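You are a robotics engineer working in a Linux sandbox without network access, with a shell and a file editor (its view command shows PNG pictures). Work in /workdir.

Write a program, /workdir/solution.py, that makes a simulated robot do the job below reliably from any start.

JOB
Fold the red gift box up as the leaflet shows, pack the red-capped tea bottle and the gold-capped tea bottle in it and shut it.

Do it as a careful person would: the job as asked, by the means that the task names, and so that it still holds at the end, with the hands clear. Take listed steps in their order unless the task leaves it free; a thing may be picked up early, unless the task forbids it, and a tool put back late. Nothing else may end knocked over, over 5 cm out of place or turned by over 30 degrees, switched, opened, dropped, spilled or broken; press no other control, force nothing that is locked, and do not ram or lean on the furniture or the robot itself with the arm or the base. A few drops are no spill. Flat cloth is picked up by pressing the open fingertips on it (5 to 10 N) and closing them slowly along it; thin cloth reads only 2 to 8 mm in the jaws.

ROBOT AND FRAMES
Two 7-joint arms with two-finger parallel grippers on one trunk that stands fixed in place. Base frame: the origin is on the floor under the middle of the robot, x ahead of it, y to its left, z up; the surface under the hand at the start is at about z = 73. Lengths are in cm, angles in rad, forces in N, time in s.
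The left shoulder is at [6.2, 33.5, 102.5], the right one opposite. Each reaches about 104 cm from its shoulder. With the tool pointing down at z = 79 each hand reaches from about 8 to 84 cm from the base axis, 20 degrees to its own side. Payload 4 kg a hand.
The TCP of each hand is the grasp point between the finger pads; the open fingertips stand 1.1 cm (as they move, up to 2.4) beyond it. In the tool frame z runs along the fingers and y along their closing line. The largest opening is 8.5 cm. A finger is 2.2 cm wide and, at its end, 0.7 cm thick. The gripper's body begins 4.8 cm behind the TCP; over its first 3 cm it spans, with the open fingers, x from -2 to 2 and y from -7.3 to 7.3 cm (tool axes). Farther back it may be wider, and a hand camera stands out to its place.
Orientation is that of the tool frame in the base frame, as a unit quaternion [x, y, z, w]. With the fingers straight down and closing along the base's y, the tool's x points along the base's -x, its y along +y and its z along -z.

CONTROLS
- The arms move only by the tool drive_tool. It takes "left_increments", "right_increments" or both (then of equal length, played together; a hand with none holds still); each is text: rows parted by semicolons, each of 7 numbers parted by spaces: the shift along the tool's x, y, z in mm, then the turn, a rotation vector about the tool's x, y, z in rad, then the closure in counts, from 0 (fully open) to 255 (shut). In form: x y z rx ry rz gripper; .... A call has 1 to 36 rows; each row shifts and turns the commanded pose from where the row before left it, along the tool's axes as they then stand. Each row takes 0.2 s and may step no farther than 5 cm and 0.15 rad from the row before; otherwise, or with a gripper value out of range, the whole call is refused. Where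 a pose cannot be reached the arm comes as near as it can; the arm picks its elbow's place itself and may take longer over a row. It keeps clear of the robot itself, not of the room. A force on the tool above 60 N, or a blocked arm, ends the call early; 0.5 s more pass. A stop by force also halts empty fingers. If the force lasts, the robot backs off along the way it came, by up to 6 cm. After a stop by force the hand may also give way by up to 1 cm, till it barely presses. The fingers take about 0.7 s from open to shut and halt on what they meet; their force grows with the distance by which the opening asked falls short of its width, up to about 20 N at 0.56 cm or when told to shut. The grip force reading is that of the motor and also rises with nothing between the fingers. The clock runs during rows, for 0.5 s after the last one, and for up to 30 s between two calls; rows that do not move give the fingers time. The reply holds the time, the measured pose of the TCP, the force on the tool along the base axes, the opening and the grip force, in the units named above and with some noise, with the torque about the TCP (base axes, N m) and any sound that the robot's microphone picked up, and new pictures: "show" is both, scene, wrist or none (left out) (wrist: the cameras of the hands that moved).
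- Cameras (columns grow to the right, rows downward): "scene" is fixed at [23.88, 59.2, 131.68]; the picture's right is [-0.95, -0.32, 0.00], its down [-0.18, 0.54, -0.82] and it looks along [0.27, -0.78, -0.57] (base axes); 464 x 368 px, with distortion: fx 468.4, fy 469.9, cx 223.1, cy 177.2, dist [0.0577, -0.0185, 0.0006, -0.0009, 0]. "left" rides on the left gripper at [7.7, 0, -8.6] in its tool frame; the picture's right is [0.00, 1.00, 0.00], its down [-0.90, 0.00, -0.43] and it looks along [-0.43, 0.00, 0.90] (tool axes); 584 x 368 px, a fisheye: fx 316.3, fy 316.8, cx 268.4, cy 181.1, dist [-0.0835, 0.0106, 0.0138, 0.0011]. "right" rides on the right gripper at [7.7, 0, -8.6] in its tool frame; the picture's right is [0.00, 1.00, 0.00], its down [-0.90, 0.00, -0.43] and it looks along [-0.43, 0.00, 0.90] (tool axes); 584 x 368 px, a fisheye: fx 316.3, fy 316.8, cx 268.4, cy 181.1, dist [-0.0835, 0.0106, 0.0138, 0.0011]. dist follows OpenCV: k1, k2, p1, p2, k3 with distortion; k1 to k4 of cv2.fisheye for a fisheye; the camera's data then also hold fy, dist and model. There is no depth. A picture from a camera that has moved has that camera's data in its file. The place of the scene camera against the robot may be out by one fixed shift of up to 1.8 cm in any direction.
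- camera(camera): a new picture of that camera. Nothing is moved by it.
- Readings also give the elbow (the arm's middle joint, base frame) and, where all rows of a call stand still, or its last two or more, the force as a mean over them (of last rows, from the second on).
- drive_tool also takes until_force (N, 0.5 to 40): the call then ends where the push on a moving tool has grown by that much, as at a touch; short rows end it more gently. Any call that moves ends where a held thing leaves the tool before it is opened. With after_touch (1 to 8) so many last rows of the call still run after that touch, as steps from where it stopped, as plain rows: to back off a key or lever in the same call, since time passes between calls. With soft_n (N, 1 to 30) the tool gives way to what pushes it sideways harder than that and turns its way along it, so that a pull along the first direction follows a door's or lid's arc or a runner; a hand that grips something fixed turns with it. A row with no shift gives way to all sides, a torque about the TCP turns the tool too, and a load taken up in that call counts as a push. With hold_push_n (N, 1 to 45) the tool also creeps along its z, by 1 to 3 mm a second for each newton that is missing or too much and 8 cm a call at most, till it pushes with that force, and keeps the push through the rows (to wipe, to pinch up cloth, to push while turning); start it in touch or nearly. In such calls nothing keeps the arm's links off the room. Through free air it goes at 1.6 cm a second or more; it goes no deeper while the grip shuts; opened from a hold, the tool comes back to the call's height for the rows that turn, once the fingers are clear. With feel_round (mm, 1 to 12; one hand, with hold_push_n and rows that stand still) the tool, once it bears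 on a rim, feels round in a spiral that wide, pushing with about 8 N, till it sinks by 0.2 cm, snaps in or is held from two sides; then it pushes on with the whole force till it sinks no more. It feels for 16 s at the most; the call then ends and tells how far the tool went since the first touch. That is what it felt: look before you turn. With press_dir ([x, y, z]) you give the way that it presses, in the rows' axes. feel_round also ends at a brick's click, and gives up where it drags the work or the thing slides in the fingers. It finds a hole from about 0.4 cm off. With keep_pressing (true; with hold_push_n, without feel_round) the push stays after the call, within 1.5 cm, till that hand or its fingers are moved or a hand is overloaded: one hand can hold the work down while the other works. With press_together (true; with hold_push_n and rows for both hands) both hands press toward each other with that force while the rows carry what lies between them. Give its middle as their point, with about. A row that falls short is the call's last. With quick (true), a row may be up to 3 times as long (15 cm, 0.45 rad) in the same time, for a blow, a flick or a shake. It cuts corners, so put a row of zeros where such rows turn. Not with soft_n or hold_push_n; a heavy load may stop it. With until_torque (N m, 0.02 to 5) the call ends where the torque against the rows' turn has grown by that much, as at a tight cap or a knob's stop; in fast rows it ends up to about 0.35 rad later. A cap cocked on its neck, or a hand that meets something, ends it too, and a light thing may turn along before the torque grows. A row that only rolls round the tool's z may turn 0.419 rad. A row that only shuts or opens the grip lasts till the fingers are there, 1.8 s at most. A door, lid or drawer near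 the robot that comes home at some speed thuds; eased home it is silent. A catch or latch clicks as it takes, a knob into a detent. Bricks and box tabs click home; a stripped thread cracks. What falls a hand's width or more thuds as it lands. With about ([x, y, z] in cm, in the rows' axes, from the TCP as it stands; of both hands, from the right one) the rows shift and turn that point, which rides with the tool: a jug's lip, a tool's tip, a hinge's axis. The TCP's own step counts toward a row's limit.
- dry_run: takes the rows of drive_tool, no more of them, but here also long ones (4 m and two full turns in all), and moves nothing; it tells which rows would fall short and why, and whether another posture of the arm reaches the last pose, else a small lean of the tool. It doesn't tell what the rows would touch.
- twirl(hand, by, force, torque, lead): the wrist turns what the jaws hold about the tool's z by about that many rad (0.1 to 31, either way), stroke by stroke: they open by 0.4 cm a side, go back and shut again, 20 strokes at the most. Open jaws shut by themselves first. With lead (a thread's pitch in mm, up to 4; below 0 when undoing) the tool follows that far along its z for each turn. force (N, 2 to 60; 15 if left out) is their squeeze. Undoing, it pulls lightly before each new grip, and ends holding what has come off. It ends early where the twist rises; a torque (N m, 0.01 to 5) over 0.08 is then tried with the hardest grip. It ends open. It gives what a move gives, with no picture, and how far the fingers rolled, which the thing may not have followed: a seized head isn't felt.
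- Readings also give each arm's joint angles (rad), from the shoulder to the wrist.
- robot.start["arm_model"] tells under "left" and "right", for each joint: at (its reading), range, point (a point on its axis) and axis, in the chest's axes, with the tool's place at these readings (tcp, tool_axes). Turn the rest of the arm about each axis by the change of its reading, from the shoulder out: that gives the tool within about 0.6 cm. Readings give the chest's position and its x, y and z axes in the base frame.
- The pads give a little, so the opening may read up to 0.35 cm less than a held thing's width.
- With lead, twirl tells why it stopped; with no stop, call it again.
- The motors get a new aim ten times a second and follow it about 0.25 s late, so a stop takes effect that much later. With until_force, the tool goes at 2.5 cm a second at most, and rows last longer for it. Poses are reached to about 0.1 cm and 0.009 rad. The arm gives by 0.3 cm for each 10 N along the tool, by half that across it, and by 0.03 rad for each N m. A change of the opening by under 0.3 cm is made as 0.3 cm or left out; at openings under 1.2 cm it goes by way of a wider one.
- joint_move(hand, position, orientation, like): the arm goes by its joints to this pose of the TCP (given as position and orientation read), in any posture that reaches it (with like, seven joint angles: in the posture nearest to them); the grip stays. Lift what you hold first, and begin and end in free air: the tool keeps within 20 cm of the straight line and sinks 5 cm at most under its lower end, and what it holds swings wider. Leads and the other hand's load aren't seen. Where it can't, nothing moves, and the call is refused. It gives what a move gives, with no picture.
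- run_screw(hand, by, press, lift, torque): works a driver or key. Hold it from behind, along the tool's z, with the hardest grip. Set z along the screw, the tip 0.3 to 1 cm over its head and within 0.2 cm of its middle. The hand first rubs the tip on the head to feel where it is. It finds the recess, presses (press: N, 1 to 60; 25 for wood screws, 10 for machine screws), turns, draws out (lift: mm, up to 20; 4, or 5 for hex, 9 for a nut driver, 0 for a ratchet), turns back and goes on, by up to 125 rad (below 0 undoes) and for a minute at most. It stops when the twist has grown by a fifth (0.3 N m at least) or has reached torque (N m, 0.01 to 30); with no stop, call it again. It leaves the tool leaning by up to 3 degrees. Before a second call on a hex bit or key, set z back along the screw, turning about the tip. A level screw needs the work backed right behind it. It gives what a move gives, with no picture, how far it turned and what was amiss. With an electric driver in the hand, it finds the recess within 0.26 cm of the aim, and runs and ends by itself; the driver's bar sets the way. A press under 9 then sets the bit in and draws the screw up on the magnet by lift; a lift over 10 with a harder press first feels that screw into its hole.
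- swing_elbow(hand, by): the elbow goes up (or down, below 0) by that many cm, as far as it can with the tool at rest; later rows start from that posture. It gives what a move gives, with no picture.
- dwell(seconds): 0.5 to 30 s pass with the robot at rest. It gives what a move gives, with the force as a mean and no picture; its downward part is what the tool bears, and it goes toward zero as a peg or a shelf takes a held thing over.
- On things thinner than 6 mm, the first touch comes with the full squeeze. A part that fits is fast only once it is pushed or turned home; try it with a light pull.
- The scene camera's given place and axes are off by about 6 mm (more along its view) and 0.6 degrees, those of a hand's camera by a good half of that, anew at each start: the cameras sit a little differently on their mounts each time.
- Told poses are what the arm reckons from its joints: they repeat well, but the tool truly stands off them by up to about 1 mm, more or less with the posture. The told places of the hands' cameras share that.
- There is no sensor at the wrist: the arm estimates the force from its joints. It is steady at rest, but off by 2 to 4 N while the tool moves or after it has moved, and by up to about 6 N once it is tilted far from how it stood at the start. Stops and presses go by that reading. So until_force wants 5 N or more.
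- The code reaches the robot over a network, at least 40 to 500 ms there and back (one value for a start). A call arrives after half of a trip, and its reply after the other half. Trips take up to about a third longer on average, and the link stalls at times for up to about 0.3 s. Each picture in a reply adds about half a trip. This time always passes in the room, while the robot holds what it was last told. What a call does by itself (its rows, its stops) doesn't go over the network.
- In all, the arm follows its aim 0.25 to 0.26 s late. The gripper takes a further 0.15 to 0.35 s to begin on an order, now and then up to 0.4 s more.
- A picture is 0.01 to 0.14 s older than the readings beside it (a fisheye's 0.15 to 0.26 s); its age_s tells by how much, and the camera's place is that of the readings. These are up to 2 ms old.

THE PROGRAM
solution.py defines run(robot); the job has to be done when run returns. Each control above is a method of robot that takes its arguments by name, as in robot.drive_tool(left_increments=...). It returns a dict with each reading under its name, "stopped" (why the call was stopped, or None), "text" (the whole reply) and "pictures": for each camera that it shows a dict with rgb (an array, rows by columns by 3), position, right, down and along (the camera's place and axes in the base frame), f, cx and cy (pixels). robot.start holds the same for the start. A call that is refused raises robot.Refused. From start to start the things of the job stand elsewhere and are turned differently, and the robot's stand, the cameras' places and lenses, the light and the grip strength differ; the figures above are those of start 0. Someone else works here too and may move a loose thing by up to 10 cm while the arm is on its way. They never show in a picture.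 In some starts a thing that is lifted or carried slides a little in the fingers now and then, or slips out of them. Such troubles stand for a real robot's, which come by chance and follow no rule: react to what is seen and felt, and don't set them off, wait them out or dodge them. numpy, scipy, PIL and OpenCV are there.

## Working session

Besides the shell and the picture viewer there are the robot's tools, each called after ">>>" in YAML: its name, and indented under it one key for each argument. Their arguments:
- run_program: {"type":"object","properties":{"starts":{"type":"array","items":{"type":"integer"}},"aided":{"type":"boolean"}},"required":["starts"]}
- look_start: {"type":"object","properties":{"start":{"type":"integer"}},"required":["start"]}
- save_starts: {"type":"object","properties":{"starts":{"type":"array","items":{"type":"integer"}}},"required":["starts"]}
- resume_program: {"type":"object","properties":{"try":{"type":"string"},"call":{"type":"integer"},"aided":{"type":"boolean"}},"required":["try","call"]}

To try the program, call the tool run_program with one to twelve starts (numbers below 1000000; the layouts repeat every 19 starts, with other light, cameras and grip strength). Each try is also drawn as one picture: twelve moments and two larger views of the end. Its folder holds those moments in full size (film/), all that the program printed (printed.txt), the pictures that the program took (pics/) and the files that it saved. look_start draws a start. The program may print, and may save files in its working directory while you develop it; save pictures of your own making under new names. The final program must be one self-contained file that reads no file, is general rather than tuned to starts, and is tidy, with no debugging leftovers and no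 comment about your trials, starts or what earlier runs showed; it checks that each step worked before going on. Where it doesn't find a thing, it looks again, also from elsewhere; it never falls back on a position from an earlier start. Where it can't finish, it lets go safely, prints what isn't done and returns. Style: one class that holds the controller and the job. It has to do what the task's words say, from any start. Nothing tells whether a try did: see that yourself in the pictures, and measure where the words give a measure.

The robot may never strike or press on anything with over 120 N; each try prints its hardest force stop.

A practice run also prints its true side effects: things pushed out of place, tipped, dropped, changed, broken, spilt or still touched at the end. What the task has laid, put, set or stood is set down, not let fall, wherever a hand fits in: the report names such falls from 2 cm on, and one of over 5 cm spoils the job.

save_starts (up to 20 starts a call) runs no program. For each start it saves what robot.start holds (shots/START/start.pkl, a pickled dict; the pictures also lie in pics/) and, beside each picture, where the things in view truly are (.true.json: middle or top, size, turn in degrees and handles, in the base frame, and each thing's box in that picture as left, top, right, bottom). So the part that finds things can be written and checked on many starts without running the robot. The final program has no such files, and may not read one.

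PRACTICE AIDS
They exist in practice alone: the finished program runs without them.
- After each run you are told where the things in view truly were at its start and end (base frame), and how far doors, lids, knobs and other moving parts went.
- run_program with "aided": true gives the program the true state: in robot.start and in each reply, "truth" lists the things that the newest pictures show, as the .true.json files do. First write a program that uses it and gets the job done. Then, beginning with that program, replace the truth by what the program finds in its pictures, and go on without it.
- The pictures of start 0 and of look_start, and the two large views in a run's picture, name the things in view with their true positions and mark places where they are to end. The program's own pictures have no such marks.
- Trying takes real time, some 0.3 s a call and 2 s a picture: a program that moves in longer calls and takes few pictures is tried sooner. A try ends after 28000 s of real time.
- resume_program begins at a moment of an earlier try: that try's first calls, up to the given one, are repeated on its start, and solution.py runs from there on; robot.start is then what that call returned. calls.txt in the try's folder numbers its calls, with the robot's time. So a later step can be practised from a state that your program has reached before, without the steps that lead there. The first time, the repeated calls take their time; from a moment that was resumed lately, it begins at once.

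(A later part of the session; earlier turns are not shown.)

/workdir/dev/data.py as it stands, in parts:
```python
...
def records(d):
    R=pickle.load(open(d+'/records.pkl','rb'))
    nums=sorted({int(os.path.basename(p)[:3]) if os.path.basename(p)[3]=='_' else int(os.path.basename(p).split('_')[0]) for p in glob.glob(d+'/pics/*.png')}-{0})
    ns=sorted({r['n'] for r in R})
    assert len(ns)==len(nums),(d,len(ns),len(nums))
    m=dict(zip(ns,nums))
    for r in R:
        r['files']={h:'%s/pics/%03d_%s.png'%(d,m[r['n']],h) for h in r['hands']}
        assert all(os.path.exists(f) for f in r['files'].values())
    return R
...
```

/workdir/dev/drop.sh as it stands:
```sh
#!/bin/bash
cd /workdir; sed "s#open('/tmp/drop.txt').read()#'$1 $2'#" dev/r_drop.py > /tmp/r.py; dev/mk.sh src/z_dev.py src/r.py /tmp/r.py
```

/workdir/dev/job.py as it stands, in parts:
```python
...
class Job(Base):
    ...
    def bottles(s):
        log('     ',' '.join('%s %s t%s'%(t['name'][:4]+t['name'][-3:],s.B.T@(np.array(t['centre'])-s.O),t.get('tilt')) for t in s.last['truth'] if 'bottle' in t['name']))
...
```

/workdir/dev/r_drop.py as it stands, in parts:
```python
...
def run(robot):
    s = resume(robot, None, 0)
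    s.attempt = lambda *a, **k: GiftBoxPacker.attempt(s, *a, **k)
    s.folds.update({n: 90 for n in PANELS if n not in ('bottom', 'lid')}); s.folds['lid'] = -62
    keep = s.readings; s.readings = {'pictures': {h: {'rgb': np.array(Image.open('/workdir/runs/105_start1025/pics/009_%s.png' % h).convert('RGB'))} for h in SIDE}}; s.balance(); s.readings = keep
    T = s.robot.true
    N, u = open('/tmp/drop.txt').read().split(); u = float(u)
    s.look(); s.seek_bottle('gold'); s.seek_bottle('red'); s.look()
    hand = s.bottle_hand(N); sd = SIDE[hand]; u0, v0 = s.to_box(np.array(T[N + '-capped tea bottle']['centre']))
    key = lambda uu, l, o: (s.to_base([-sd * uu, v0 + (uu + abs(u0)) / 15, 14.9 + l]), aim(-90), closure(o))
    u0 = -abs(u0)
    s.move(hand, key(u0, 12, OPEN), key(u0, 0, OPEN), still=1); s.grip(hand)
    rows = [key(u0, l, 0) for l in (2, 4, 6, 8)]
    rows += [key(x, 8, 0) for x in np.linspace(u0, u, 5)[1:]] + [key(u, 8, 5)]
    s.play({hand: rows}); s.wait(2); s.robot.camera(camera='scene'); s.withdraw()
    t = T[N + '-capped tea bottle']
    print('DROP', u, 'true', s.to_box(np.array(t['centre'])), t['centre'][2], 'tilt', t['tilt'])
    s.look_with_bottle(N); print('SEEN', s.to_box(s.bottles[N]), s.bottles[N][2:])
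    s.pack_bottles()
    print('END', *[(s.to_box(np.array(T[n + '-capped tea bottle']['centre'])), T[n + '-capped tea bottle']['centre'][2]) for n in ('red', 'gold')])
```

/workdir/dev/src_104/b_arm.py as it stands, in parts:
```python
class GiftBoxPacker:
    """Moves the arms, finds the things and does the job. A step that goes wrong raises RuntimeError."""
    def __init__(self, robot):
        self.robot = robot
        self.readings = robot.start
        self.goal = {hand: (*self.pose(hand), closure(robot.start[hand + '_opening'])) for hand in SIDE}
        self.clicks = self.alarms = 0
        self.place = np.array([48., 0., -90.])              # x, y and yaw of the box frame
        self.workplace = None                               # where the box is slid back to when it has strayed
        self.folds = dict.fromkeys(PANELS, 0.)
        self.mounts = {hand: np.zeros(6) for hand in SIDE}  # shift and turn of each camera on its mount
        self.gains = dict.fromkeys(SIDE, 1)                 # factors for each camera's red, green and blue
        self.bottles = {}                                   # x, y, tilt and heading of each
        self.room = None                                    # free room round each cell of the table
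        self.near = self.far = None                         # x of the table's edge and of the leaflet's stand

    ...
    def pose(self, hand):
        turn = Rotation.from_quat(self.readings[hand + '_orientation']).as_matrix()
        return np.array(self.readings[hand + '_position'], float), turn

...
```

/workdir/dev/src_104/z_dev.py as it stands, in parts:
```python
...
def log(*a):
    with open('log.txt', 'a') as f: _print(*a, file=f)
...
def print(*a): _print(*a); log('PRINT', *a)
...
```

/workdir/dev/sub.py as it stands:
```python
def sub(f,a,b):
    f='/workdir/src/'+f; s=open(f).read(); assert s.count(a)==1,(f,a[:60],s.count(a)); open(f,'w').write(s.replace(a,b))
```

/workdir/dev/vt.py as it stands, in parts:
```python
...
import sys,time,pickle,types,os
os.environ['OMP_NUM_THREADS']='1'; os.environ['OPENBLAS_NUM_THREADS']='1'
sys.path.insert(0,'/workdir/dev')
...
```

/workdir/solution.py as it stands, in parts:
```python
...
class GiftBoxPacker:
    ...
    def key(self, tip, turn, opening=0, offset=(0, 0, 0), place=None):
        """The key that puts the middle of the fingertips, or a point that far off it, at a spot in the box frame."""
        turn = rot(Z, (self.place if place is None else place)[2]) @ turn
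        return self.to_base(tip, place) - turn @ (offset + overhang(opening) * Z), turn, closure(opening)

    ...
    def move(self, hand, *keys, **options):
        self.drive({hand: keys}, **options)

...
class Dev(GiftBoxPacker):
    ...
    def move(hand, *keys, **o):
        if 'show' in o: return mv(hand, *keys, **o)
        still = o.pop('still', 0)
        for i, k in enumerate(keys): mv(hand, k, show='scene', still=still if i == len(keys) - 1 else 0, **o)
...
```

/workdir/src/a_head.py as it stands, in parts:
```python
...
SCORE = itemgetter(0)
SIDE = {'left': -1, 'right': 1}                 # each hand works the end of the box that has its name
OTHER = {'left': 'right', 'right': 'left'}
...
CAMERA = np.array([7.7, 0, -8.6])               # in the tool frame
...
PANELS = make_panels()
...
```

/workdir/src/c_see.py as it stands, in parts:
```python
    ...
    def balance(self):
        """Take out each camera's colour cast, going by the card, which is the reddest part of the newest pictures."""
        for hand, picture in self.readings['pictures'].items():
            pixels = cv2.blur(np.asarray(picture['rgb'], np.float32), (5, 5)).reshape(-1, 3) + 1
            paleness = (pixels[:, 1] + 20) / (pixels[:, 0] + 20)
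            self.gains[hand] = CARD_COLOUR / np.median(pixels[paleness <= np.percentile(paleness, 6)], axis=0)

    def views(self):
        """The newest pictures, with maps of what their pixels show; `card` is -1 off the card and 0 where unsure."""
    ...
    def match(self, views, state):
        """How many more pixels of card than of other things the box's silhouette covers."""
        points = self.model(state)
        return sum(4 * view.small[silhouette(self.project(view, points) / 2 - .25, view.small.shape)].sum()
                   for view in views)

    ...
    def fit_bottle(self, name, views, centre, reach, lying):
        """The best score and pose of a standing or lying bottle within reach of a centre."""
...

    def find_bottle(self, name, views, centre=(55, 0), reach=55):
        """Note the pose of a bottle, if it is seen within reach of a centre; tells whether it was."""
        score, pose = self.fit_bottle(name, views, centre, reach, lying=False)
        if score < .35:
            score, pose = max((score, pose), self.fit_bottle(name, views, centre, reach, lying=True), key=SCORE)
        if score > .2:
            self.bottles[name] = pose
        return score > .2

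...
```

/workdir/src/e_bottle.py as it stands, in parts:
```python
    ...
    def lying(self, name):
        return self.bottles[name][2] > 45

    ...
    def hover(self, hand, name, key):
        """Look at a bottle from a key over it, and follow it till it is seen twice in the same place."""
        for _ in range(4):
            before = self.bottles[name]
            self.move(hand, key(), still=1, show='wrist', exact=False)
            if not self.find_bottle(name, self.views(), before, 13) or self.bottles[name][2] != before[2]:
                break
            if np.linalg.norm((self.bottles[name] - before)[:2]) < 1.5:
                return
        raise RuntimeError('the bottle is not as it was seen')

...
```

```bash
cd /workdir; sed -i 's/rows += \[key(x, 8, 0) for x in np.linspace(u0, u, 5)\[1:\]\] + \[key(u, 8, 5)\]/rows += [key(x, 8, 0) for x in np.linspace(u0, u, 5)[1:]] + [key(u, 8, 8.5)]/' dev/r_drop.py; dev/drop.sh gold -10.3
```

```text
1467 solution.py
```

>>> resume_program:
  try: "105_start1025"
  call: 416
  aided: true

```text
start 1025: the program ran to its end; ended at 1288 s after 84 calls; force stops 0; side effects: gift tea/cap was dropped, not set down; picture: runs/115_start1025/film.png
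truly, at the start (base frame, cm): red gift box middle [43.7, 0.8, 73.1], turned -102.0 degrees; red-capped tea bottle middle [46.2, 36.8, 80.3], turned 89.0 degrees; red gift box inside top [44.1, 0.7, 73.3], turned -102.0 degrees; gold-capped tea bottle middle [38.7, -36.0, 80.3], turned 55.0 degrees; red bottle cap middle [46.2, 36.8, 87.2], turned 89.0 degrees; gold bottle cap middle [38.7, -36.0, 87.2], turned 55.0 degrees; red gift box left inner wall middle [47.8, 20.7, 73.1], turned to 0.0 degrees (shut 90.0, open 0.0); red gift box left wall top middle [47.1, 17.1, 73.1], turned to 0.0 degrees (shut 90.0, open 0.0); red gift box left outer wall middle [46.3, 13.5, 73.1], turned to 0.0 degrees (shut 90.0, open 0.0); red gift box left back ear middle [55.9, 10.8, 73.1], turned to 0.0 degrees (shut 90.0, open 0.0); red gift box right back ear middle [50.9, -13.3, 73.1], turned to 0.0 degrees (shut 90.0, open 0.0); red gift box right inner wall middle [39.6, -19.1, 73.1], turned to 0.0 degrees (shut 90.0, open 0.0); red gift box left front ear middle [36.5, 14.8, 73.1], turned to -0.0 degrees (shut 90.0, open 0.0); red gift box right wall top middle [40.3, -15.6, 73.1], turned to 0.0 degrees (shut 90.0, open 0.0); red gift box right outer wall middle [41.1, -12.0, 73.1], turned to 0.0 degrees (shut 90.0, open 0.0); red gift box right lid wing middle [61.1, -14.1, 73.1], turned to 0.0 degrees (shut 90.0, open 0.0)
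truly, at the end (base frame, cm): red gift box middle [50.7, -0.1, 73.1], turned -89.0 degrees; red-capped tea bottle middle [53.8, -0.3, 76.1], turned 0.0 degrees; red gift box inside top [51.1, -0.1, 73.3], turned -89.0 degrees; gold-capped tea bottle middle [48.2, -0.1, 76.1], turned -178.0 degrees; red gift box right lid wing middle [62.1, -8.6, 85.3], turned to 88.1 degrees (shut 90.0, open 0.0); red gift box left wall top middle [50.6, 9.2, 79.9], turned to 87.1 degrees (shut 90.0, open 0.0); red gift box left lid wing middle [61.9, 8.7, 85.3], turned to 86.1 degrees (shut 90.0, open 0.0); red gift box right wall top middle [50.8, -9.5, 79.9], turned to 90.3 degrees (shut 90.0, open 0.0); red gift box tuck flap middle [67.7, 0.1, 89.0], turned to 82.9 degrees (shut 90.0, open 0.0); red gift box left outer wall middle [50.6, 9.5, 76.5], turned to 89.6 degrees (shut 90.0, open 0.0); red gift box left inner wall middle [50.6, 8.8, 76.6], turned to 92.3 degrees (shut 90.0, open 0.0); red gift box right outer wall middle [50.8, -9.8, 76.5], turned to 89.6 degrees (shut 90.0, open 0.0); red gift box right inner wall middle [50.8, -9.1, 76.5], turned to 89.1 degrees (shut 90.0, open 0.0); red gift box lid middle [63.2, 0.0, 83.0], turned to -60.6 degrees (shut 90.0, open 0.0); gold bottle cap middle [48.0, 6.7, 76.1], turned -178.0 degrees; red bottle cap middle [53.7, 6.6, 76.0], turned 0.0 degrees
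truly, parts that move: red gift box left inner wall turns from 90 (shut) to 0 (open) degrees: 0 at the start, 0 to 92.3 on the way, 92.3 at the end; red gift box left wall top turns from 90 (shut) to 0 (open) degrees: 0 at the start, 0 to 87.1 on the way, 87.1 at the end; red gift box left outer wall turns from 90 (shut) to 0 (open) degrees: 0 at the start, 0 to 89.6 on the way, 89.6 at the end; red gift box left back ear turns from 90 (shut) to 0 (open) degrees: 0 at the start, 0 to 89.6 on the way, 89.6 at the end; red gift box right back ear turns from 90 (shut) to 0 (open) degrees: 0 at the start, 0 to 89.6 on the way, 89.6 at the end; red gift box right inner wall turns from 90 (shut) to 0 (open) degrees: 0 at the start, 0 to 89.1 on the way, 89.1 at the end; red gift box left front ear turns from 90 (shut) to 0 (open) degrees: -0 at the start, -0 to 89.6 on the way, 89.6 at the end; red gift box right wall top turns from 90 (shut) to 0 (open) degrees: 0 at the start, 0 to 90.4 on the way, 90.3 at the end
DROP -10.3 true [19.69 -5.26] 75.8 tilt 90
SEEN [19.88 -5.6 ] [ 90.  267.6]
END (array([0.33, 3.25]), 76.1) (array([ 0.08, -2.35]), 76.1)
```

```bash
cd /workdir; python3 - <<'E'
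import glob,re,numpy as np
S=[];Ly=[]
for f in sorted(glob.glob('runs/0[7-9]*/log.txt')+glob.glob('runs/1*/log.txt')):
    prev=None
    for l in open(f):
        m=re.match(r'\s+V bottle (\w+) ([\d.]+) \[\s*(\S+)\s+(\S+)\s+(\S+)\s+(\S+?)\s*\] err ([\d.]+)',l)
        if not m: prev=None; continue
        cur=(m[1],float(m[2]),float(m[5]),float(m[7]))
        if cur[2]>45 and prev:
            if prev[3]<1.2 and cur[3]>1.2 and prev[1]>.12: S.append((round(cur[1]/max(prev[1],.01),2),prev[1],cur[1],cur[0],f[5:-8]))
            elif cur[1]>.2: Ly.append((round(cur[1]/max(prev[1],.01),2),prev[1],cur[1],cur[0],f[5:-8]))
        prev=cur if cur[2]<45 else None
print(len(S),sorted(S)[-8:]); print(sorted(S,key=lambda s:s[1])[:8]); print(len(Ly),sorted(Ly)[:12])
E
sed -n 1,40p dev/cast.py
```

```text
55 [(1.5, 0.26, 0.39, 'red', '112_start1025'), (1.64, 0.25, 0.41, 'red', '112_start1025'), (1.74, 0.27, 0.47, 'red', '077_start753'), (1.81, 0.26, 0.47, 'red', '077_start873'), (2.15, 0.2, 0.43, 'red', '090_start6'), (2.39, 0.18, 0.43, 'red', '077_start913'), (2.58, 0.19, 0.49, 'red', '088_start8'), (3.36, 0.14, 0.47, 'red', '077_start793')]
[(3.36, 0.14, 0.47, 'red', '077_start793'), (2.39, 0.18, 0.43, 'red', '077_start913'), (2.58, 0.19, 0.49, 'red', '088_start8'), (2.15, 0.2, 0.43, 'red', '090_start6'), (0.41, 0.22, 0.09, 'red', '106_start1048'), (0.43, 0.23, 0.1, 'red', '110_start1048'), (0.42, 0.24, 0.1, 'red', '110_start1048'), (0.28, 0.25, 0.07, 'red', '110_start1048')]
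216 [(1.1, 0.2, 0.22, 'red', '106_start1048'), (1.26, 0.23, 0.29, 'red', '110_start1048'), (1.32, 0.31, 0.41, 'red', '107_start1048'), (1.33, 0.21, 0.28, 'red', '109_start1048'), (1.39, 0.31, 0.43, 'red', '108_start1048'), (1.4, 0.3, 0.42, 'red', '108_start1048'), (1.42, 0.31, 0.44, 'red', '107_start1048'), (1.43, 0.3, 0.43, 'red', '107_start1048'), (1.48, 0.25, 0.37, 'red', '112_start1025'), (1.48, 0.29, 0.43, 'red', '107_start1048'), (1.48, 0.29, 0.43, 'red', '107_start1048'), (1.57, 0.23, 0.36, 'red', '112_start1025')]
import glob,cv2,json,numpy as np,sys,os,pickle
sys.path.insert(0,'/workdir/dev')
exec(''.join(open(f).read() for f in sorted(glob.glob('/workdir/src/[a-f]_*.py'))))
from lay import things
def job():
    j=GiftBoxPacker.__new__(GiftBoxPacker); j.mounts={h:np.zeros(6) for h in SIDE}; j.folds=dict.fromkeys(PANELS,0.); j.bottles={}; return j
def stats(n,pic,hand):
    j=job(); b=things(n%19)['red gift box']; j.place=np.array([*b['centre'][:2],b['yaw']])
    v=SimpleNamespace(hand=hand,lens=pic,position=np.array(pic['position'],float),axes=np.array([pic[a] for a in('right','down','along')],float))
    im=np.asarray(pic['rgb'],np.float32)+1; m=silhouette(j.project(v,j.model(j.state())),im.shape[:2]).astype(np.uint8)
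    ok=np.zeros_like(m); ok[:170]=1
    inner=cv2.erode(m,np.ones((9,9)))*ok>0; ring=(cv2.dilate(m,np.ones((61,61)))-cv2.dilate(m,np.ones((13,13))))*ok>0
    if inner.sum()<200: return None
    return np.median(im[inner],0),np.median(im[ring],0)
if __name__=='__main__':
    R=[]
    for d in glob.glob('/workdir/shots/*'):
        n=int(d.split('/')[-1]); st=pickle.load(open(d+'/start.pkl','rb'))
        for h in SIDE:
            s=stats(n,st['pictures'][h],h)
            if s: R.append((n,h,*s))
    for d in glob.glob('/workdir/runs/09[01]*'):
        n=int(d.split('start')[-1])
        for h in SIDE:
            f=sorted(glob.glob(d+'/pics/*_%s.png'%h))[1]; p=json.load(open(f[:-3]+'json')); p['rgb']=cv2.imread(f)[...,::-1]
            R.append((n,h,*stats(n,p,h)))
    A=np.array([[n,h=='right',*np.log([c[1]/c[0],c[2]/c[0],t[1]/t[0],t[2]/t[0]]),c[0],t[0]] for n,h,c,t in R])
    A=np.column_stack([A,A[:,2]-A[:,4],A[:,3]-A[:,5]])
    np.set_printoptions(precision=2,suppress=True,linewidth=160); print(len(A),'n hand card(g/r b/r) table(g/r b/r) cardR tableR dG dB')
    print(np.percentile(A,[0,2,10,50,90,98,100],axis=0)[:,2:])
    o=A[:,4].argsort(); print(A[o[:3]]); print(A[o[-6:]]); print(A[A[:,8].argsort()[-4:]])
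```

```bash
cd /workdir; cat > dev/hov.py <<'E'
import os; os.environ['OMP_NUM_THREADS']='1'; os.environ['OPENBLAS_NUM_THREADS']='1'
import glob,cv2,json,numpy as np,sys,pickle
cv2.setNumThreads(1)
exec(''.join(open(f).read() for f in sorted(glob.glob('/workdir/src/[a-f]_*.py'))))
def load(f):
    p=json.load(open(f[:-3]+'json')); p['rgb']=cv2.imread(f)[...,::-1]; return p
def work(d):
    j=GiftBoxPacker.__new__(GiftBoxPacker); j.mounts={h:np.zeros(6) for h in SIDE}; j.folds={n:90. for n in PANELS}|{'bottom':0,'lid':-62}; j.bottles={}; j.place=np.array([50.5,0,-90]); j.gains={}
    j.readings={'pictures':{h:load(sorted(glob.glob(d+'/pics/*_%s.png'%h))[1]) for h in SIDE}}; j.balance()
    out=[]
    for f in sorted(glob.glob(d+'/pics/*t.png')):
        h=f.split('_')[-1][:-4]
        if os.path.exists(f.replace(h,OTHER[h])): continue
        c=load(f); T=np.array([c['right'],c['down'],c['along']]).T@np.array([[0,1,0],[-.9025,0,-.4308],[-.4308,0,.9025]])
        pos=c['position']-T@CAMERA; cap=pos+.6*T[:,2]
        if abs(cap[2]-(73+14.3+12.1))>.45: continue
        j.readings={'pictures':{h:c},h+'_position':pos,h+'_orientation':Rotation.from_matrix(T).as_quat(),h+'_opening':8.5}
        v=j.views()
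        r={n:j.fit_bottle(n,v,cap,13,False) for n in('red','gold')}; n=max(r,key=lambda n:r[n][0])
        out.append((round(r[n][0],2),round(j.fit_bottle(n,v,cap,13,True)[0],2),n,round(np.linalg.norm(r[n][1][:2]-cap[:2]),1),f[14:]))
    return out
if __name__=='__main__':
    from multiprocessing import Pool
    R=sum(Pool(8).map(work,sorted(glob.glob('/workdir/runs/10[45]_*')+glob.glob('/workdir/runs/091_*'))),[])
    R=[(float(a),float(b),n,float(e),f) for a,b,n,e,f in R]
    print(len(R),np.percentile([r[0] for r in R],[0,2,10,50,90])); [print(r) for r in sorted(R)[:6]]; print(); [print(r) for r in sorted(R,key=lambda r:-r[1]/max(r[0],.01))[:6]]
    pickle.dump(R,open('/tmp/hov.pkl','wb'))
E
nproc; time python3 dev/hov.py
```

```text
2
215 [0.24   0.2828 0.33   0.42   0.47  ]
(0.24, 0.09, 'red', 0.4, '105_start1048/pics/502_left.png')
(0.25, 0.09, 'red', 0.6, '105_start1028/pics/459_left.png')
(0.26, 0.09, 'red', 0.3, '105_start1048/pics/435_left.png')
(0.27, 0.21, 'gold', 0.3, '091_start1009/pics/478_right.png')
(0.28, 0.11, 'gold', 0.4, '091_start1011/pics/463_right.png')
(0.29, 0.1, 'red', 0.3, '091_start1002/pics/429_left.png')

(0.27, 0.21, 'gold', 0.3, '091_start1009/pics/478_right.png')
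(0.3, 0.22, 'gold', 0.3, '091_start1011/pics/451_right.png')
(0.38, 0.27, 'gold', 0.5, '104_start1017/pics/466_right.png')
(0.31, 0.2, 'gold', 0.1, '105_start1049/pics/448_right.png')
(0.37, 0.23, 'gold', 0.2, '104_start1018/pics/443_right.png')
(0.39, 0.24, 'gold', 0.5, '104_start1019/pics/447_right.png')
real	0m28.284s
user	0m52.727s
sys	0m0.943s
```

```bash
cd /workdir; cat > /tmp/e.py <<'E'
import sys; sys.path.insert(0,'/workdir/dev')
from sub import sub
sub('c_see.py','def find_bottle(self, name, views, centre=(55, 0), reach=55):','def find_bottle(self, name, views, centre=(55, 0), reach=55, least=.2):')
sub('c_see.py','''        if score > .2:
            self.bottles[name] = pose
        return score > .2''','''        if score > least:
            self.bottles[name] = pose
        return score > least''')
sub('e_bottle.py','self.find_bottle(name, self.views(), before, 13) or','self.find_bottle(name, self.views(), before, 13, .14) or')
E
python3 /tmp/e.py
cat > dev/lk.py <<'E'
# scores of the bottles in the two-camera looks of the packing stage
from hov import *
def work(d):
    j=GiftBoxPacker.__new__(GiftBoxPacker); j.mounts={h:np.zeros(6) for h in SIDE}; j.folds={n:90. for n in PANELS}|{'bottom':0,'lid':-62}; j.bottles={}; j.place=np.array([50.5,0,-90]); j.gains={}
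    j.readings={'pictures':{h:load(sorted(glob.glob(d+'/pics/*_%s.png'%h))[1]) for h in SIDE}}; j.balance()
    hv=sorted(int(r[4].split('/')[-1][:3]) for r in R if r[4].startswith(d[14:]+'/'))[-4:]
    pairs=[int(f.split('/')[-1][:3]) for f in sorted(glob.glob(d+'/pics/*left.png')) if os.path.exists(f.replace('left','right'))]
    pairs=[p for p in pairs if p>hv[0]][:6]; out=[]
    for k,p in enumerate(pairs):
        j.readings={'pictures':{}}
        for h in SIDE:
            c=load(d+'/pics/%03d_%s.png'%(p,h)); T=np.array([c['right'],c['down'],c['along']]).T@np.array([[0,1,0],[-.9025,0,-.4308],[-.4308,0,.9025]])
            j.readings['pictures'][h]=c; j.readings|={h+'_position':c['position']-T@CAMERA,h+'_orientation':Rotation.from_matrix(T).as_quat(),h+'_opening':0}
        v=j.views(); n='red' if k<3 else 'gold'
        a,b=j.fit_bottle(n,v,j.place,20,False),j.fit_bottle(n,v,j.place,20,True); j.bottles[n]=max(a,b,key=SCORE)[1]
        out.append((a[0],b[0],j.bottles[n][0]-50.5))
    return out
R=pickle.load(open('/tmp/hov.pkl','rb'))
from multiprocessing import Pool
D=[d for d in sorted(glob.glob('/workdir/runs/10[45]_*')+glob.glob('/workdir/runs/091_*')) if sum(r[4].startswith(d[14:]+'/') for r in R) in (5,6)]
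A=np.array(Pool(2).map(work,D)); np.set_printoptions(precision=2,suppress=True); print(A.shape)
for k,n in enumerate(['red beside','red in','red lying','gold beside','gold in','gold lying']):
    t,o=(A[:,k,1],A[:,k,0]) if k%3==2 else (A[:,k,0],A[:,k,1])
    print(n,'right',np.sort(t)[[0,1,2,len(t)//2]],'wrong',np.sort(o)[-3:],'ratio',np.sort(o/t)[-3:],'v',np.sort(A[:,k,2])[[0,-1]])
E
cd dev; time python3 lk.py
```

```text
(32, 6, 3)
red beside right [0.02 0.22 0.22 0.32] wrong [0.08 0.08 0.09] ratio [0.37 0.37 3.31] v [-1.44  2.15]
red in right [0.24 0.34 0.34 0.41] wrong [0.15 0.15 0.2 ] ratio [0.44 0.5  0.59] v [-1.    1.81]
red lying right [0.32 0.38 0.39 0.47] wrong [0.28 0.29 0.3 ] ratio [0.57 0.6  0.6 ] v [1.22 4.5 ]
gold beside right [0.27 0.27 0.28 0.36] wrong [0.06 0.06 0.11] ratio [0.18 0.2  0.28] v [-7.6  -3.15]
gold in right [0.29 0.34 0.36 0.45] wrong [0.12 0.12 0.12] ratio [0.26 0.27 0.31] v [-4.55 -1.8 ]
gold lying right [0.2  0.27 0.29 0.35] wrong [0.05 0.05 0.05] ratio [0.13 0.13 0.16] v [-3.95 -1.1 ]
real	0m56.931s
user	1m51.022s
sys	0m0.721s
```

```bash
cd /workdir; cat > /tmp/e.py <<'E'
import sys; sys.path.insert(0,'/workdir/dev')
from sub import sub
sub('c_see.py','''reach=55, least=.2):
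        """Note the pose of a bottle, if it is seen within reach of a centre; tells whether it was."""
        score, pose = self.fit_bottle(name, views, centre, reach, lying=False)
        if score < .35:
            score, pose = max((score, pose), self.fit_bottle(name, views, centre, reach, lying=True), key=SCORE)
        if score > least:
            self.bottles[name] = pose
        return score > least''','''reach=55, favour=1.):
        """Note a bottle's pose if it is seen within reach of a centre, and tell so; `favour` weighs a standing one."""
        score, pose = self.fit_bottle(name, views, centre, reach, lying=False)
        if score < .42:
            fallen = self.fit_bottle(name, views, centre, reach, lying=True)
            score, pose = max((favour * score, pose), fallen, key=SCORE)
        if score > .2:
            self.bottles[name] = pose
        return score > .2''')
sub('e_bottle.py','''            before = self.bottles[name]
            self.move(hand, key(), still=1, show='wrist', exact=False)
            if not self.find_bottle(name, self.views(), before, 13, .14) or self.bottles[name][2] != before[2]:''','''            before, lying = self.bottles[name], self.lying(name)
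            self.move(hand, key(), still=1, show='wrist', exact=False)
            if not self.find_bottle(name, self.views(), before, 13, 1 if lying else 1.4) or self.lying(name) != lying:''')
E
python3 /tmp/e.py; dev/mk.sh; awk 'length>120' solution.py; python3 -m pyflakes solution.py; diff dev/final_v2.py solution.py; cp solution.py dev/final_v3.py
```

```text
1340 solution.py
33c33
< LOW, HIGH = 1.6, 9.5                            # a bottle is carried this high over the table, and over a wall
---
> LOW, HIGH = 1.6, 8.                             # a bottle is carried this high over the table, and over a wall
395c395
<             view.colours = {'red': 1. * card, 'tea': ramp(greener, .03, .12) * ramp(bluer, -.03, -.14),
---
>             view.colours = {'tea': ramp(greener, .03, .12) * ramp(bluer, -.03, -.14),
544c544
<         """How well the colours of cap, tea and body fit a bottle at each of the poses, from 0 to 1."""
---
>         """How well the colours of cap, tea and body fit a bottle at each of the poses; 0 is not at all."""
560a561,562
>             box = silhouette(self.project(view, self.model(self.state())), view.card.shape)
>             view.colours['red'] = (view.card > 0) * (1 + .5 * lying * ~box)     # red off the box tells cap from foot
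572,573c574,575
<     def find_bottle(self, name, views, centre=(55, 0), reach=55):
<         """Note the pose of a bottle, if it is seen within reach of a centre; tells whether it was."""
---
>     def find_bottle(self, name, views, centre=(55, 0), reach=55, favour=1.):
>         """Note a bottle's pose if it is seen within reach of a centre, and tell so; `favour` weighs a standing one."""
575,576c577,579
<         if score < .35:
<             score, pose = max((score, pose), self.fit_bottle(name, views, centre, reach, lying=True), key=SCORE)
---
>         if score < .42:
>             fallen = self.fit_bottle(name, views, centre, reach, lying=True)
>             score, pose = max((favour * score, pose), fallen, key=SCORE)
620a624
>         """Look for a bottle from one place after another; close to the box, only one camera may see it."""
623c627,628
<             if self.find_bottle(name, self.take(keys)):
---
>             views = self.take(keys)
>             if self.find_bottle(name, views) or any(self.find_bottle(name, [view], self.place, 20) for view in views):
626a632,636
>     def look_with_bottle(self, name):
>         if not self.find_bottle(name, self.look(), self.place, 20):
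>             self.seek_bottle(name)
>             self.look()
> 
1068a1079,1083
>     def hemmed_in(self, name):
>         """Whether standing card leaves the open hand no room round a bottle's middle."""
>         points = self.model(self.state())
>         return np.any((np.linalg.norm(points[:, :2] - self.bottles[name][:2], axis=1) < 9) & (points[:, 2] > TABLE + 3))
> 
1077a1093,1099
>     def reach_for(self, hand, key, width):
>         """Feel the way down to a lying bottle, and grip it."""
>         self.move(hand, key, step=.5, still=1, exact=False, until_force=8)
>         if np.linalg.norm(self.pose(hand)[0] - key[0]) > 1:
>             raise RuntimeError('the fingers do not get round the bottle')
>         self.grip(hand, width)
> 
1081c1103
<             before = self.bottles[name]
---
>             before, lying = self.bottles[name], self.lying(name)
1083c1105
<             if not self.find_bottle(name, self.views(), before, 13) or self.bottles[name][2] != before[2]:
---
>             if not self.find_bottle(name, self.views(), before, 13, 1 if lying else 1.4) or self.lying(name) != lying:
1147a1170,1206
>     def roll_aside(self, name):
>         """Push a bottle that lies amid the box up to the nearer long wall."""
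>         way = np.copysign(1, self.to_box(self.bottles[name])[1])
> 
>         def at(v, height):
>             return self.key([0, way * v, height], aim(90))
> 
>         self.move('right', at(-4.5, 22), at(-4.5, 9))
>         self.move('right', at(-4.5, 2.4), step=.5, until_force=8)
>         if self.readings['stopped']:
>             raise RuntimeError('the fingers do not get down beside the bottle')
>         self.move('right', at(-.7, 2.4), at(-1.5, 2.4), step=.5)
>         self.move('right', at(-1.5, 14))
> 
>     def over_lying(self, name, level, opening=0, pitch=-12):
>         """The key that far over a grip round a lying bottle's middle."""
>         x, y, _, heading = self.bottles[name]
>         return np.array([x, y, TABLE + BOTTLE_RADIUS + level]), aim(heading - 90) @ rot(Y, pitch), closure(opening)
> 
>     def pull_clear(self, name):
>         """Draw a bottle that lies close to the box aside by its cap, with the hand leaning away from the box."""
>         hand = self.bottle_hand(name)
>         self.hover(hand, name, lambda: self.over_lying(name, 20, OPEN, pitch=4))
>         x, y, _, heading = self.bottles[name]
>         cap = [x, y, TABLE + BOTTLE_RADIUS] + (CAP_HEIGHT - BOTTLE_HEIGHT / 2) * rot(Z, heading)[:, 0]
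>         nearest = self.to_base([*np.clip(self.to_box(cap), [-8, -5.5], [8, 18]), 0])
>         turn = aim(wrap(2 * heading) / 2 - 90, lean(33, *(nearest - cap)[:2]))
> 
>         def at(back, opening=0, aside=0):
>             return cap - (1 + back) * turn[:, 2] - aside * SIDE[hand] * Y, turn, closure(opening)
> 
>         self.move(hand, raised(at(9, 5.6), 10), at(9, 5.6), exact=False)
>         self.reach_for(hand, at(0, 5.6), CAP_WIDTH)
>         self.move(hand, at(.4), at(.4, aside=12), step=1, exact=False, loaded=True)
>         self.move(hand, gripping(self.goal[hand], 6), still=2)
>         self.move(hand, raised(self.goal[hand], 12), step=2, exact=False)
> 
1152,1156d1210
<         def over(level, opening=0):
<             x, y, _, heading = self.bottles[name]
<             turn = aim(heading - 90) @ rot(Y, -12)
<             return np.array([x, y, TABLE + BOTTLE_RADIUS + level]), turn, closure(opening)
< 
1160,1163c1214,1217
<         self.hover(hand, name, lambda: over(14, OPEN))
<         self.move(hand, over(0, OPEN), still=1, exact=False)
<         self.grip(hand, 2 * BOTTLE_RADIUS)
<         self.move(hand, over(10), upright(6), upright(2.5), step=2.5, still=1, exact=False, loaded=True)
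---
>         self.hover(hand, name, lambda: self.over_lying(name, 16, OPEN, pitch=0))
>         self.reach_for(hand, self.over_lying(name, 0, OPEN), 2 * BOTTLE_RADIUS)
>         self.move(hand, self.over_lying(name, 10), upright(6), upright(2.5),
>                   step=2.5, still=1, exact=False, loaded=True)
1244c1298,1300
<             if self.lying(name):
---
>             if self.lying(name) and self.hemmed_in(name):
>                 self.pull_clear(name)
>             elif self.lying(name):
1255,1260c1311
<         def look():
<             if not self.find_bottle(name, self.look(), self.place, 20):
<                 self.seek_bottle(name)
<                 self.look()
< 
<         self.attempt(f'pack the {name}-capped bottle', step, look,
---
>         self.attempt(f'pack the {name}-capped bottle', step, lambda: self.look_with_bottle(name),
1264a1316,1317
>         self.attempt('make room for the second bottle', lambda: self.roll_aside('red'),
>                      lambda: self.look_with_bottle('red'), lambda: abs(self.to_box(self.bottles['red'])[1]) > 1.7)
python3.13: No module named pyflakes
```

```bash
cd /workdir/dev; python3 - <<'E'
s=open('lk.py').read()
s=s.replace("        out.append((a[0],b[0],j.bottles[n][0]-50.5))","        if k==2: return [max(j.fit_bottle('gold',[w],j.place,20,l)[0] for l in (False,True)) for w in v]")
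s=s[:s.index("for k,n in enumerate(['red beside'")]+"print(np.sort(A.ravel())[-6:])\n"
open('/workdir/dev/lk2.py','w').write(s)
E
python3 lk2.py; cd ..; cmp solution.py dev/final_v3.py && cp -r src dev/src_116
```

```text
(32, 2)
[0.   0.   0.   0.01 0.01 0.01]
```

>>> run_program:
  starts: [1050,1051,1052,1053,1054,1055,1056,1057,1058,1059,1060,1061]

```text
start 1050: the program ran to its end; ended at 1111 s after 457 calls; force stops 0; side effects: none; picture: runs/116_start1050/film.png
truly, at the start (base frame, cm): red gift box middle [44.6, -0.3, 73.1], turned -62.0 degrees; red-capped tea bottle middle [37.5, 29.9, 80.3], turned -120.0 degrees; red gift box inside top [45.0, -0.1, 73.3], turned -62.0 degrees; gold-capped tea bottle middle [44.8, -33.6, 80.3], turned 114.0 degrees; gold bottle cap middle [44.8, -33.6, 87.2], turned 114.0 degrees; red bottle cap middle [37.5, 29.9, 87.2], turned -120.0 degrees; red gift box right inner wall middle [54.3, -18.2, 73.1], turned to 0.0 degrees (shut 90.0, open 0.0); red gift box right wall top middle [52.5, -15.0, 73.1], turned to 0.0 degrees (shut 90.0, open 0.0); red gift box left back ear middle [47.5, 15.2, 73.1], turned to 0.0 degrees (shut 90.0, open 0.0); red gift box left lid wing middle [57.0, 18.9, 73.1], turned to 0.0 degrees (shut 90.0, open 0.0); red gift box right outer wall middle [50.8, -11.8, 73.1], turned to 0.0 degrees (shut 90.0, open 0.0); red gift box right front ear middle [41.7, -15.9, 73.1], turned to -0.0 degrees (shut 90.0, open 0.0); red gift box back wall middle [53.5, 4.5, 73.1], turned to -0.0 degrees (shut 90.0, open 0.0); red gift box lid middle [62.2, 9.2, 73.1], turned to -0.0 degrees (shut 90.0, open 0.0); red gift box left outer wall middle [38.4, 11.1, 73.1],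 turned to 0.0 degrees (shut 90.0, open 0.0); red gift box left wall top middle [36.7, 14.4, 73.1], turned to 0.0 degrees (shut 90.0, open 0.0)
truly, at the end (base frame, cm): red gift box left wall top middle [51.7, 9.5, 79.8], turned to 91.5 degrees (shut 90.0, open 0.0); red gift box right wall top middle [50.6, -9.1, 79.9], turned to 86.3 degrees (shut 90.0, open 0.0); red gift box left lid wing middle [51.6, 8.7, 77.1], turned to 89.1 degrees (shut 90.0, open 0.0); red gift box left outer wall middle [51.7, 9.8, 76.5], turned to 89.6 degrees (shut 90.0, open 0.0); red gift box left inner wall middle [51.6, 9.1, 76.5], turned to 87.9 degrees (shut 90.0, open 0.0); red gift box right lid wing middle [50.6, -8.3, 77.1], turned to 89.1 degrees (shut 90.0, open 0.0); red gift box right outer wall middle [50.5, -9.5, 76.5], turned to 89.6 degrees (shut 90.0, open 0.0); red gift box right inner wall middle [50.6, -8.7, 76.6], turned to 93.1 degrees (shut 90.0, open 0.0); red gift box lid middle [51.1, 0.2, 79.6], turned to 90.9 degrees (shut 90.0, open 0.0); red gift box front wall middle [44.4, 0.6, 76.5], turned to 89.2 degrees (shut 90.0, open 0.0); red gift box back wall middle [57.7, -0.2, 76.5], turned to 91.1 degrees (shut 90.0, open 0.0)
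truly, parts that move: red gift box right inner wall turns from 90 (shut) to 0 (open) degrees: 0 at the start, 0 to 154.6 on the way, 93.1 at the end; red gift box right wall top turns from 90 (shut) to 0 (open) degrees: 0 at the start, 0 to 87.7 on the way, 86.3 at the end; red gift box left back ear turns from 90 (shut) to 0 (open) degrees: 0 at the start, 0 to 149.1 on the way, 89.6 at the end; red gift box left lid wing turns from 90 (shut) to 0 (open) degrees: 0 at the start, 0 to 141.8 on the way, 89.1 at the end; red gift box right outer wall turns from 90 (shut) to 0 (open) degrees: 0 at the start, -0.1 to 90.5 on the way, 89.6 at the end; red gift box right front ear turns from 90 (shut) to 0 (open) degrees: -0 at the start, -0.9 to 149.6 on the way, 89.6 at the end; red gift box back wall turns from 90 (shut) to 0 (open) degrees: -0 at the start, -0 to 134 on the way, 91.1 at the end; red gift box lid turns from 90 (shut) to 0 (open) degrees: -0 at the start, -108 to 90.9 on the way, 90.9 at the end
The box is folded up, packed with both bottles and shut.

start 1051: the program ran to its end; ended at 1218 s after 467 calls; force stops 0; side effects: none; picture: runs/116_start1051/film.png
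truly, at the start (base frame, cm): red gift box middle [38.4, -10.1, 73.1], turned -91.0 degrees; red-capped tea bottle middle [50.7, 30.4, 80.3], turned -56.0 degrees; red gift box inside top [38.8, -10.2, 73.3], turned -91.0 degrees; gold-capped tea bottle middle [49.0, -41.9, 80.3], turned 115.0 degrees; gold bottle cap middle [49.0, -41.9, 87.2], turned 115.0 degrees; red bottle cap middle [50.7, 30.4, 87.2], turned -56.0 degrees; red gift box left back ear middle [48.6, 1.9, 73.1], turned to 0.0 degrees (shut 90.0, open 0.0); red gift box left lid wing middle [58.8, 0.4, 73.1], turned to 0.0 degrees (shut 90.0, open 0.0); red gift box left inner wall middle [38.9, 10.2, 73.1], turned to 0.0 degrees (shut 90.0, open 0.0); red gift box left wall top middle [38.8, 6.5, 73.1], turned to 0.0 degrees (shut 90.0, open 0.0); red gift box left outer wall middle [38.7, 2.9, 73.1], turned to 0.0 degrees (shut 90.0, open 0.0); red gift box back wall middle [48.5, -10.4, 73.1], turned to -0.0 degrees (shut 90.0, open 0.0); red gift box lid middle [58.4, -10.6, 73.1], turned to -0.0 degrees (shut 90.0, open 0.0); red gift box right inner wall middle [38.0, -30.5, 73.1], turned to 0.0 degrees (shut 90.0, open 0.0); red gift box right wall top middle [38.0, -26.8, 73.1], turned to 0.0 degrees (shut 90.0, open 0.0); red gift box right back ear middle [48.1, -22.7, 73.1], turned to 0.0 degrees (shut 90.0, open 0.0)
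truly, at the end (base frame, cm): red gift box left wall top middle [51.3, 9.7, 79.9], turned to 87.2 degrees (shut 90.0, open 0.0); red gift box right wall top middle [51.0, -9.0, 79.9], turned to 88.3 degrees (shut 90.0, open 0.0); red gift box left lid wing middle [51.3, 8.9, 77.1], turned to 89.1 degrees (shut 90.0, open 0.0); red gift box left outer wall middle [51.3, 10.0, 76.5], turned to 89.6 degrees (shut 90.0, open 0.0); red gift box left inner wall middle [51.3, 9.3, 76.6], turned to 92.2 degrees (shut 90.0, open 0.0); red gift box right lid wing middle [51.0, -8.2, 77.1], turned to 89.1 degrees (shut 90.0, open 0.0); red gift box right outer wall middle [51.0, -9.3, 76.5], turned to 89.6 degrees (shut 90.0, open 0.0); red gift box right inner wall middle [51.0, -8.6, 76.6], turned to 91.1 degrees (shut 90.0, open 0.0); red gift box lid middle [51.2, 0.3, 79.6], turned to 90.9 degrees (shut 90.0, open 0.0); red gift box front wall middle [44.4, 0.4, 76.5], turned to 89.2 degrees (shut 90.0, open 0.0); red gift box back wall middle [57.8, 0.3, 76.5], turned to 91.1 degrees (shut 90.0, open 0.0); gift box leaflet middle [84.1, -10.0, 86.3], turned -90.0 degrees; ice tube middle [46.0, 51.5, 76.3], turned -90.0 degrees; red tasting sign middle [37.0, 52.0, 77.4], turned -90.0 degrees
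truly, parts that move: red gift box left back ear turns from 90 (shut) to 0 (open) degrees: 0 at the start, -0.2 to 149.4 on the way, 89.6 at the end; red gift box left lid wing turns from 90 (shut) to 0 (open) degrees: 0 at the start, 0 to 145.1 on the way, 89.1 at the end; red gift box left inner wall turns from 90 (shut) to 0 (open) degrees: 0 at the start, 0 to 154.6 on the way, 92.2 at the end; red gift box left wall top turns from 90 (shut) to 0 (open) degrees: 0 at the start, 0 to 88.6 on the way, 87.2 at the end; red gift box left outer wall turns from 90 (shut) to 0 (open) degrees: 0 at the start, 0 to 90.5 on the way, 89.6 at the end; red gift box back wall turns from 90 (shut) to 0 (open) degrees: -0 at the start, -0 to 134.3 on the way, 91.1 at the end; red gift box lid turns from 90 (shut) to 0 (open) degrees: -0 at the start, -108.1 to 90.9 on the way, 90.9 at the end; red gift box right inner wall turns from 90 (shut) to 0 (open) degrees: 0 at the start, 0 to 154.6 on the way, 91.1 at the end
The box is folded up, packed with both bottles and shut.

start 1052: the program ran to its end; ended at 1325 s after 465 calls; force stops 0; side effects: none; picture: runs/116_start1052/film.png
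truly, at the start (base frame, cm): red gift box middle [44.2, 6.7, 73.1], turned -89.0 degrees; red-capped tea bottle middle [60.7, 25.6, 80.3], turned 123.0 degrees; red gift box inside top [44.6, 6.7, 73.3], turned -89.0 degrees; gold-capped tea bottle middle [71.3, -30.5, 80.3], turned 16.0 degrees; red bottle cap middle [60.7, 25.6, 87.2], turned 123.0 degrees; yellow lane tag middle [50.5, -67.7, 75.7], turned -90.0 degrees; red gift box left wall top middle [43.8, 23.3, 73.1], turned to 0.0 degrees (shut 90.0, open 0.0); red gift box left back ear middle [53.9, 19.2, 73.1], turned to 0.0 degrees (shut 90.0, open 0.0); red gift box left outer wall middle [43.9, 19.7, 73.1], turned to 0.0 degrees (shut 90.0, open 0.0); red gift box left inner wall middle [43.7, 27.0, 73.1], turned to 0.0 degrees (shut 90.0, open 0.0); red gift box left lid wing middle [64.0, 18.2, 73.1], turned to 0.0 degrees (shut 90.0, open 0.0); tag rack middle [50.5, -76.5, 73.9], turned -90.0 degrees; red gift box left front ear middle [34.0, 18.7, 73.1], turned to -0.0 degrees (shut 90.0, open 0.0); red gift box back wall middle [54.3, 6.9, 73.1], turned to -0.0 degrees (shut 90.0, open 0.0); red gift box lid middle [64.2, 7.2, 73.1], turned to -0.0 degrees (shut 90.0, open 0.0); red gift box front wall middle [34.2, 6.4, 73.1], turned to 0.0 degrees (shut 90.0, open 0.0)
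truly, at the end (base frame, cm): red gift box left wall top middle [51.1, 8.5, 79.8], turned to 92.9 degrees (shut 90.0, open 0.0); red gift box right wall top middle [50.0, -10.2, 79.9], turned to 85.8 degrees (shut 90.0, open 0.0); red gift box left lid wing middle [51.0, 7.7, 77.1], turned to 89.1 degrees (shut 90.0, open 0.0); red gift box left outer wall middle [51.1, 8.8, 76.5], turned to 89.6 degrees (shut 90.0, open 0.0); red gift box left inner wall middle [51.0, 8.1, 76.5], turned to 86.5 degrees (shut 90.0, open 0.0); red gift box right lid wing middle [50.1, -9.4, 77.1], turned to 89.1 degrees (shut 90.0, open 0.0); red gift box right outer wall middle [50.0, -10.5, 76.5], turned to 89.6 degrees (shut 90.0, open 0.0); red gift box right inner wall middle [50.1, -9.8, 76.6], turned to 93.5 degrees (shut 90.0, open 0.0); red gift box lid middle [50.6, -0.8, 79.6], turned to 90.9 degrees (shut 90.0, open 0.0); red gift box front wall middle [43.8, -0.5, 76.5], turned to 89.3 degrees (shut 90.0, open 0.0); red gift box back wall middle [57.2, -1.2, 76.5], turned to 91.1 degrees (shut 90.0, open 0.0)
truly, parts that move: red gift box left wall top turns from 90 (shut) to 0 (open) degrees: 0 at the start, 0 to 93 on the way, 92.9 at the end; red gift box left back ear turns from 90 (shut) to 0 (open) degrees: 0 at the start, -0.6 to 151 on the way, 89.6 at the end; red gift box left outer wall turns from 90 (shut) to 0 (open) degrees: 0 at the start, 0 to 90.5 on the way, 89.6 at the end; red gift box left inner wall turns from 90 (shut) to 0 (open) degrees: 0 at the start, 0 to 153.7 on the way, 86.5 at the end; red gift box left lid wing turns from 90 (shut) to 0 (open) degrees: 0 at the start, 0 to 142.5 on the way, 89.1 at the end; red gift box left front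 ear turns from 90 (shut) to 0 (open) degrees: -0 at the start, -0 to 151.5 on the way, 89.6 at the end; red gift box back wall turns from 90 (shut) to 0 (open) degrees: -0 at the start, -0 to 134.6 on the way, 91.1 at the end; red gift box lid turns from 90 (shut) to 0 (open) degrees: -0 at the start, -108.2 to 90.9 on the way, 90.9 at the end
The box is folded up, packed with both bottles and shut.

start 1053: the program ran to its end; ended at 1290 s after 460 calls; force stops 0; side effects: none; picture: runs/116_start1053/film.png
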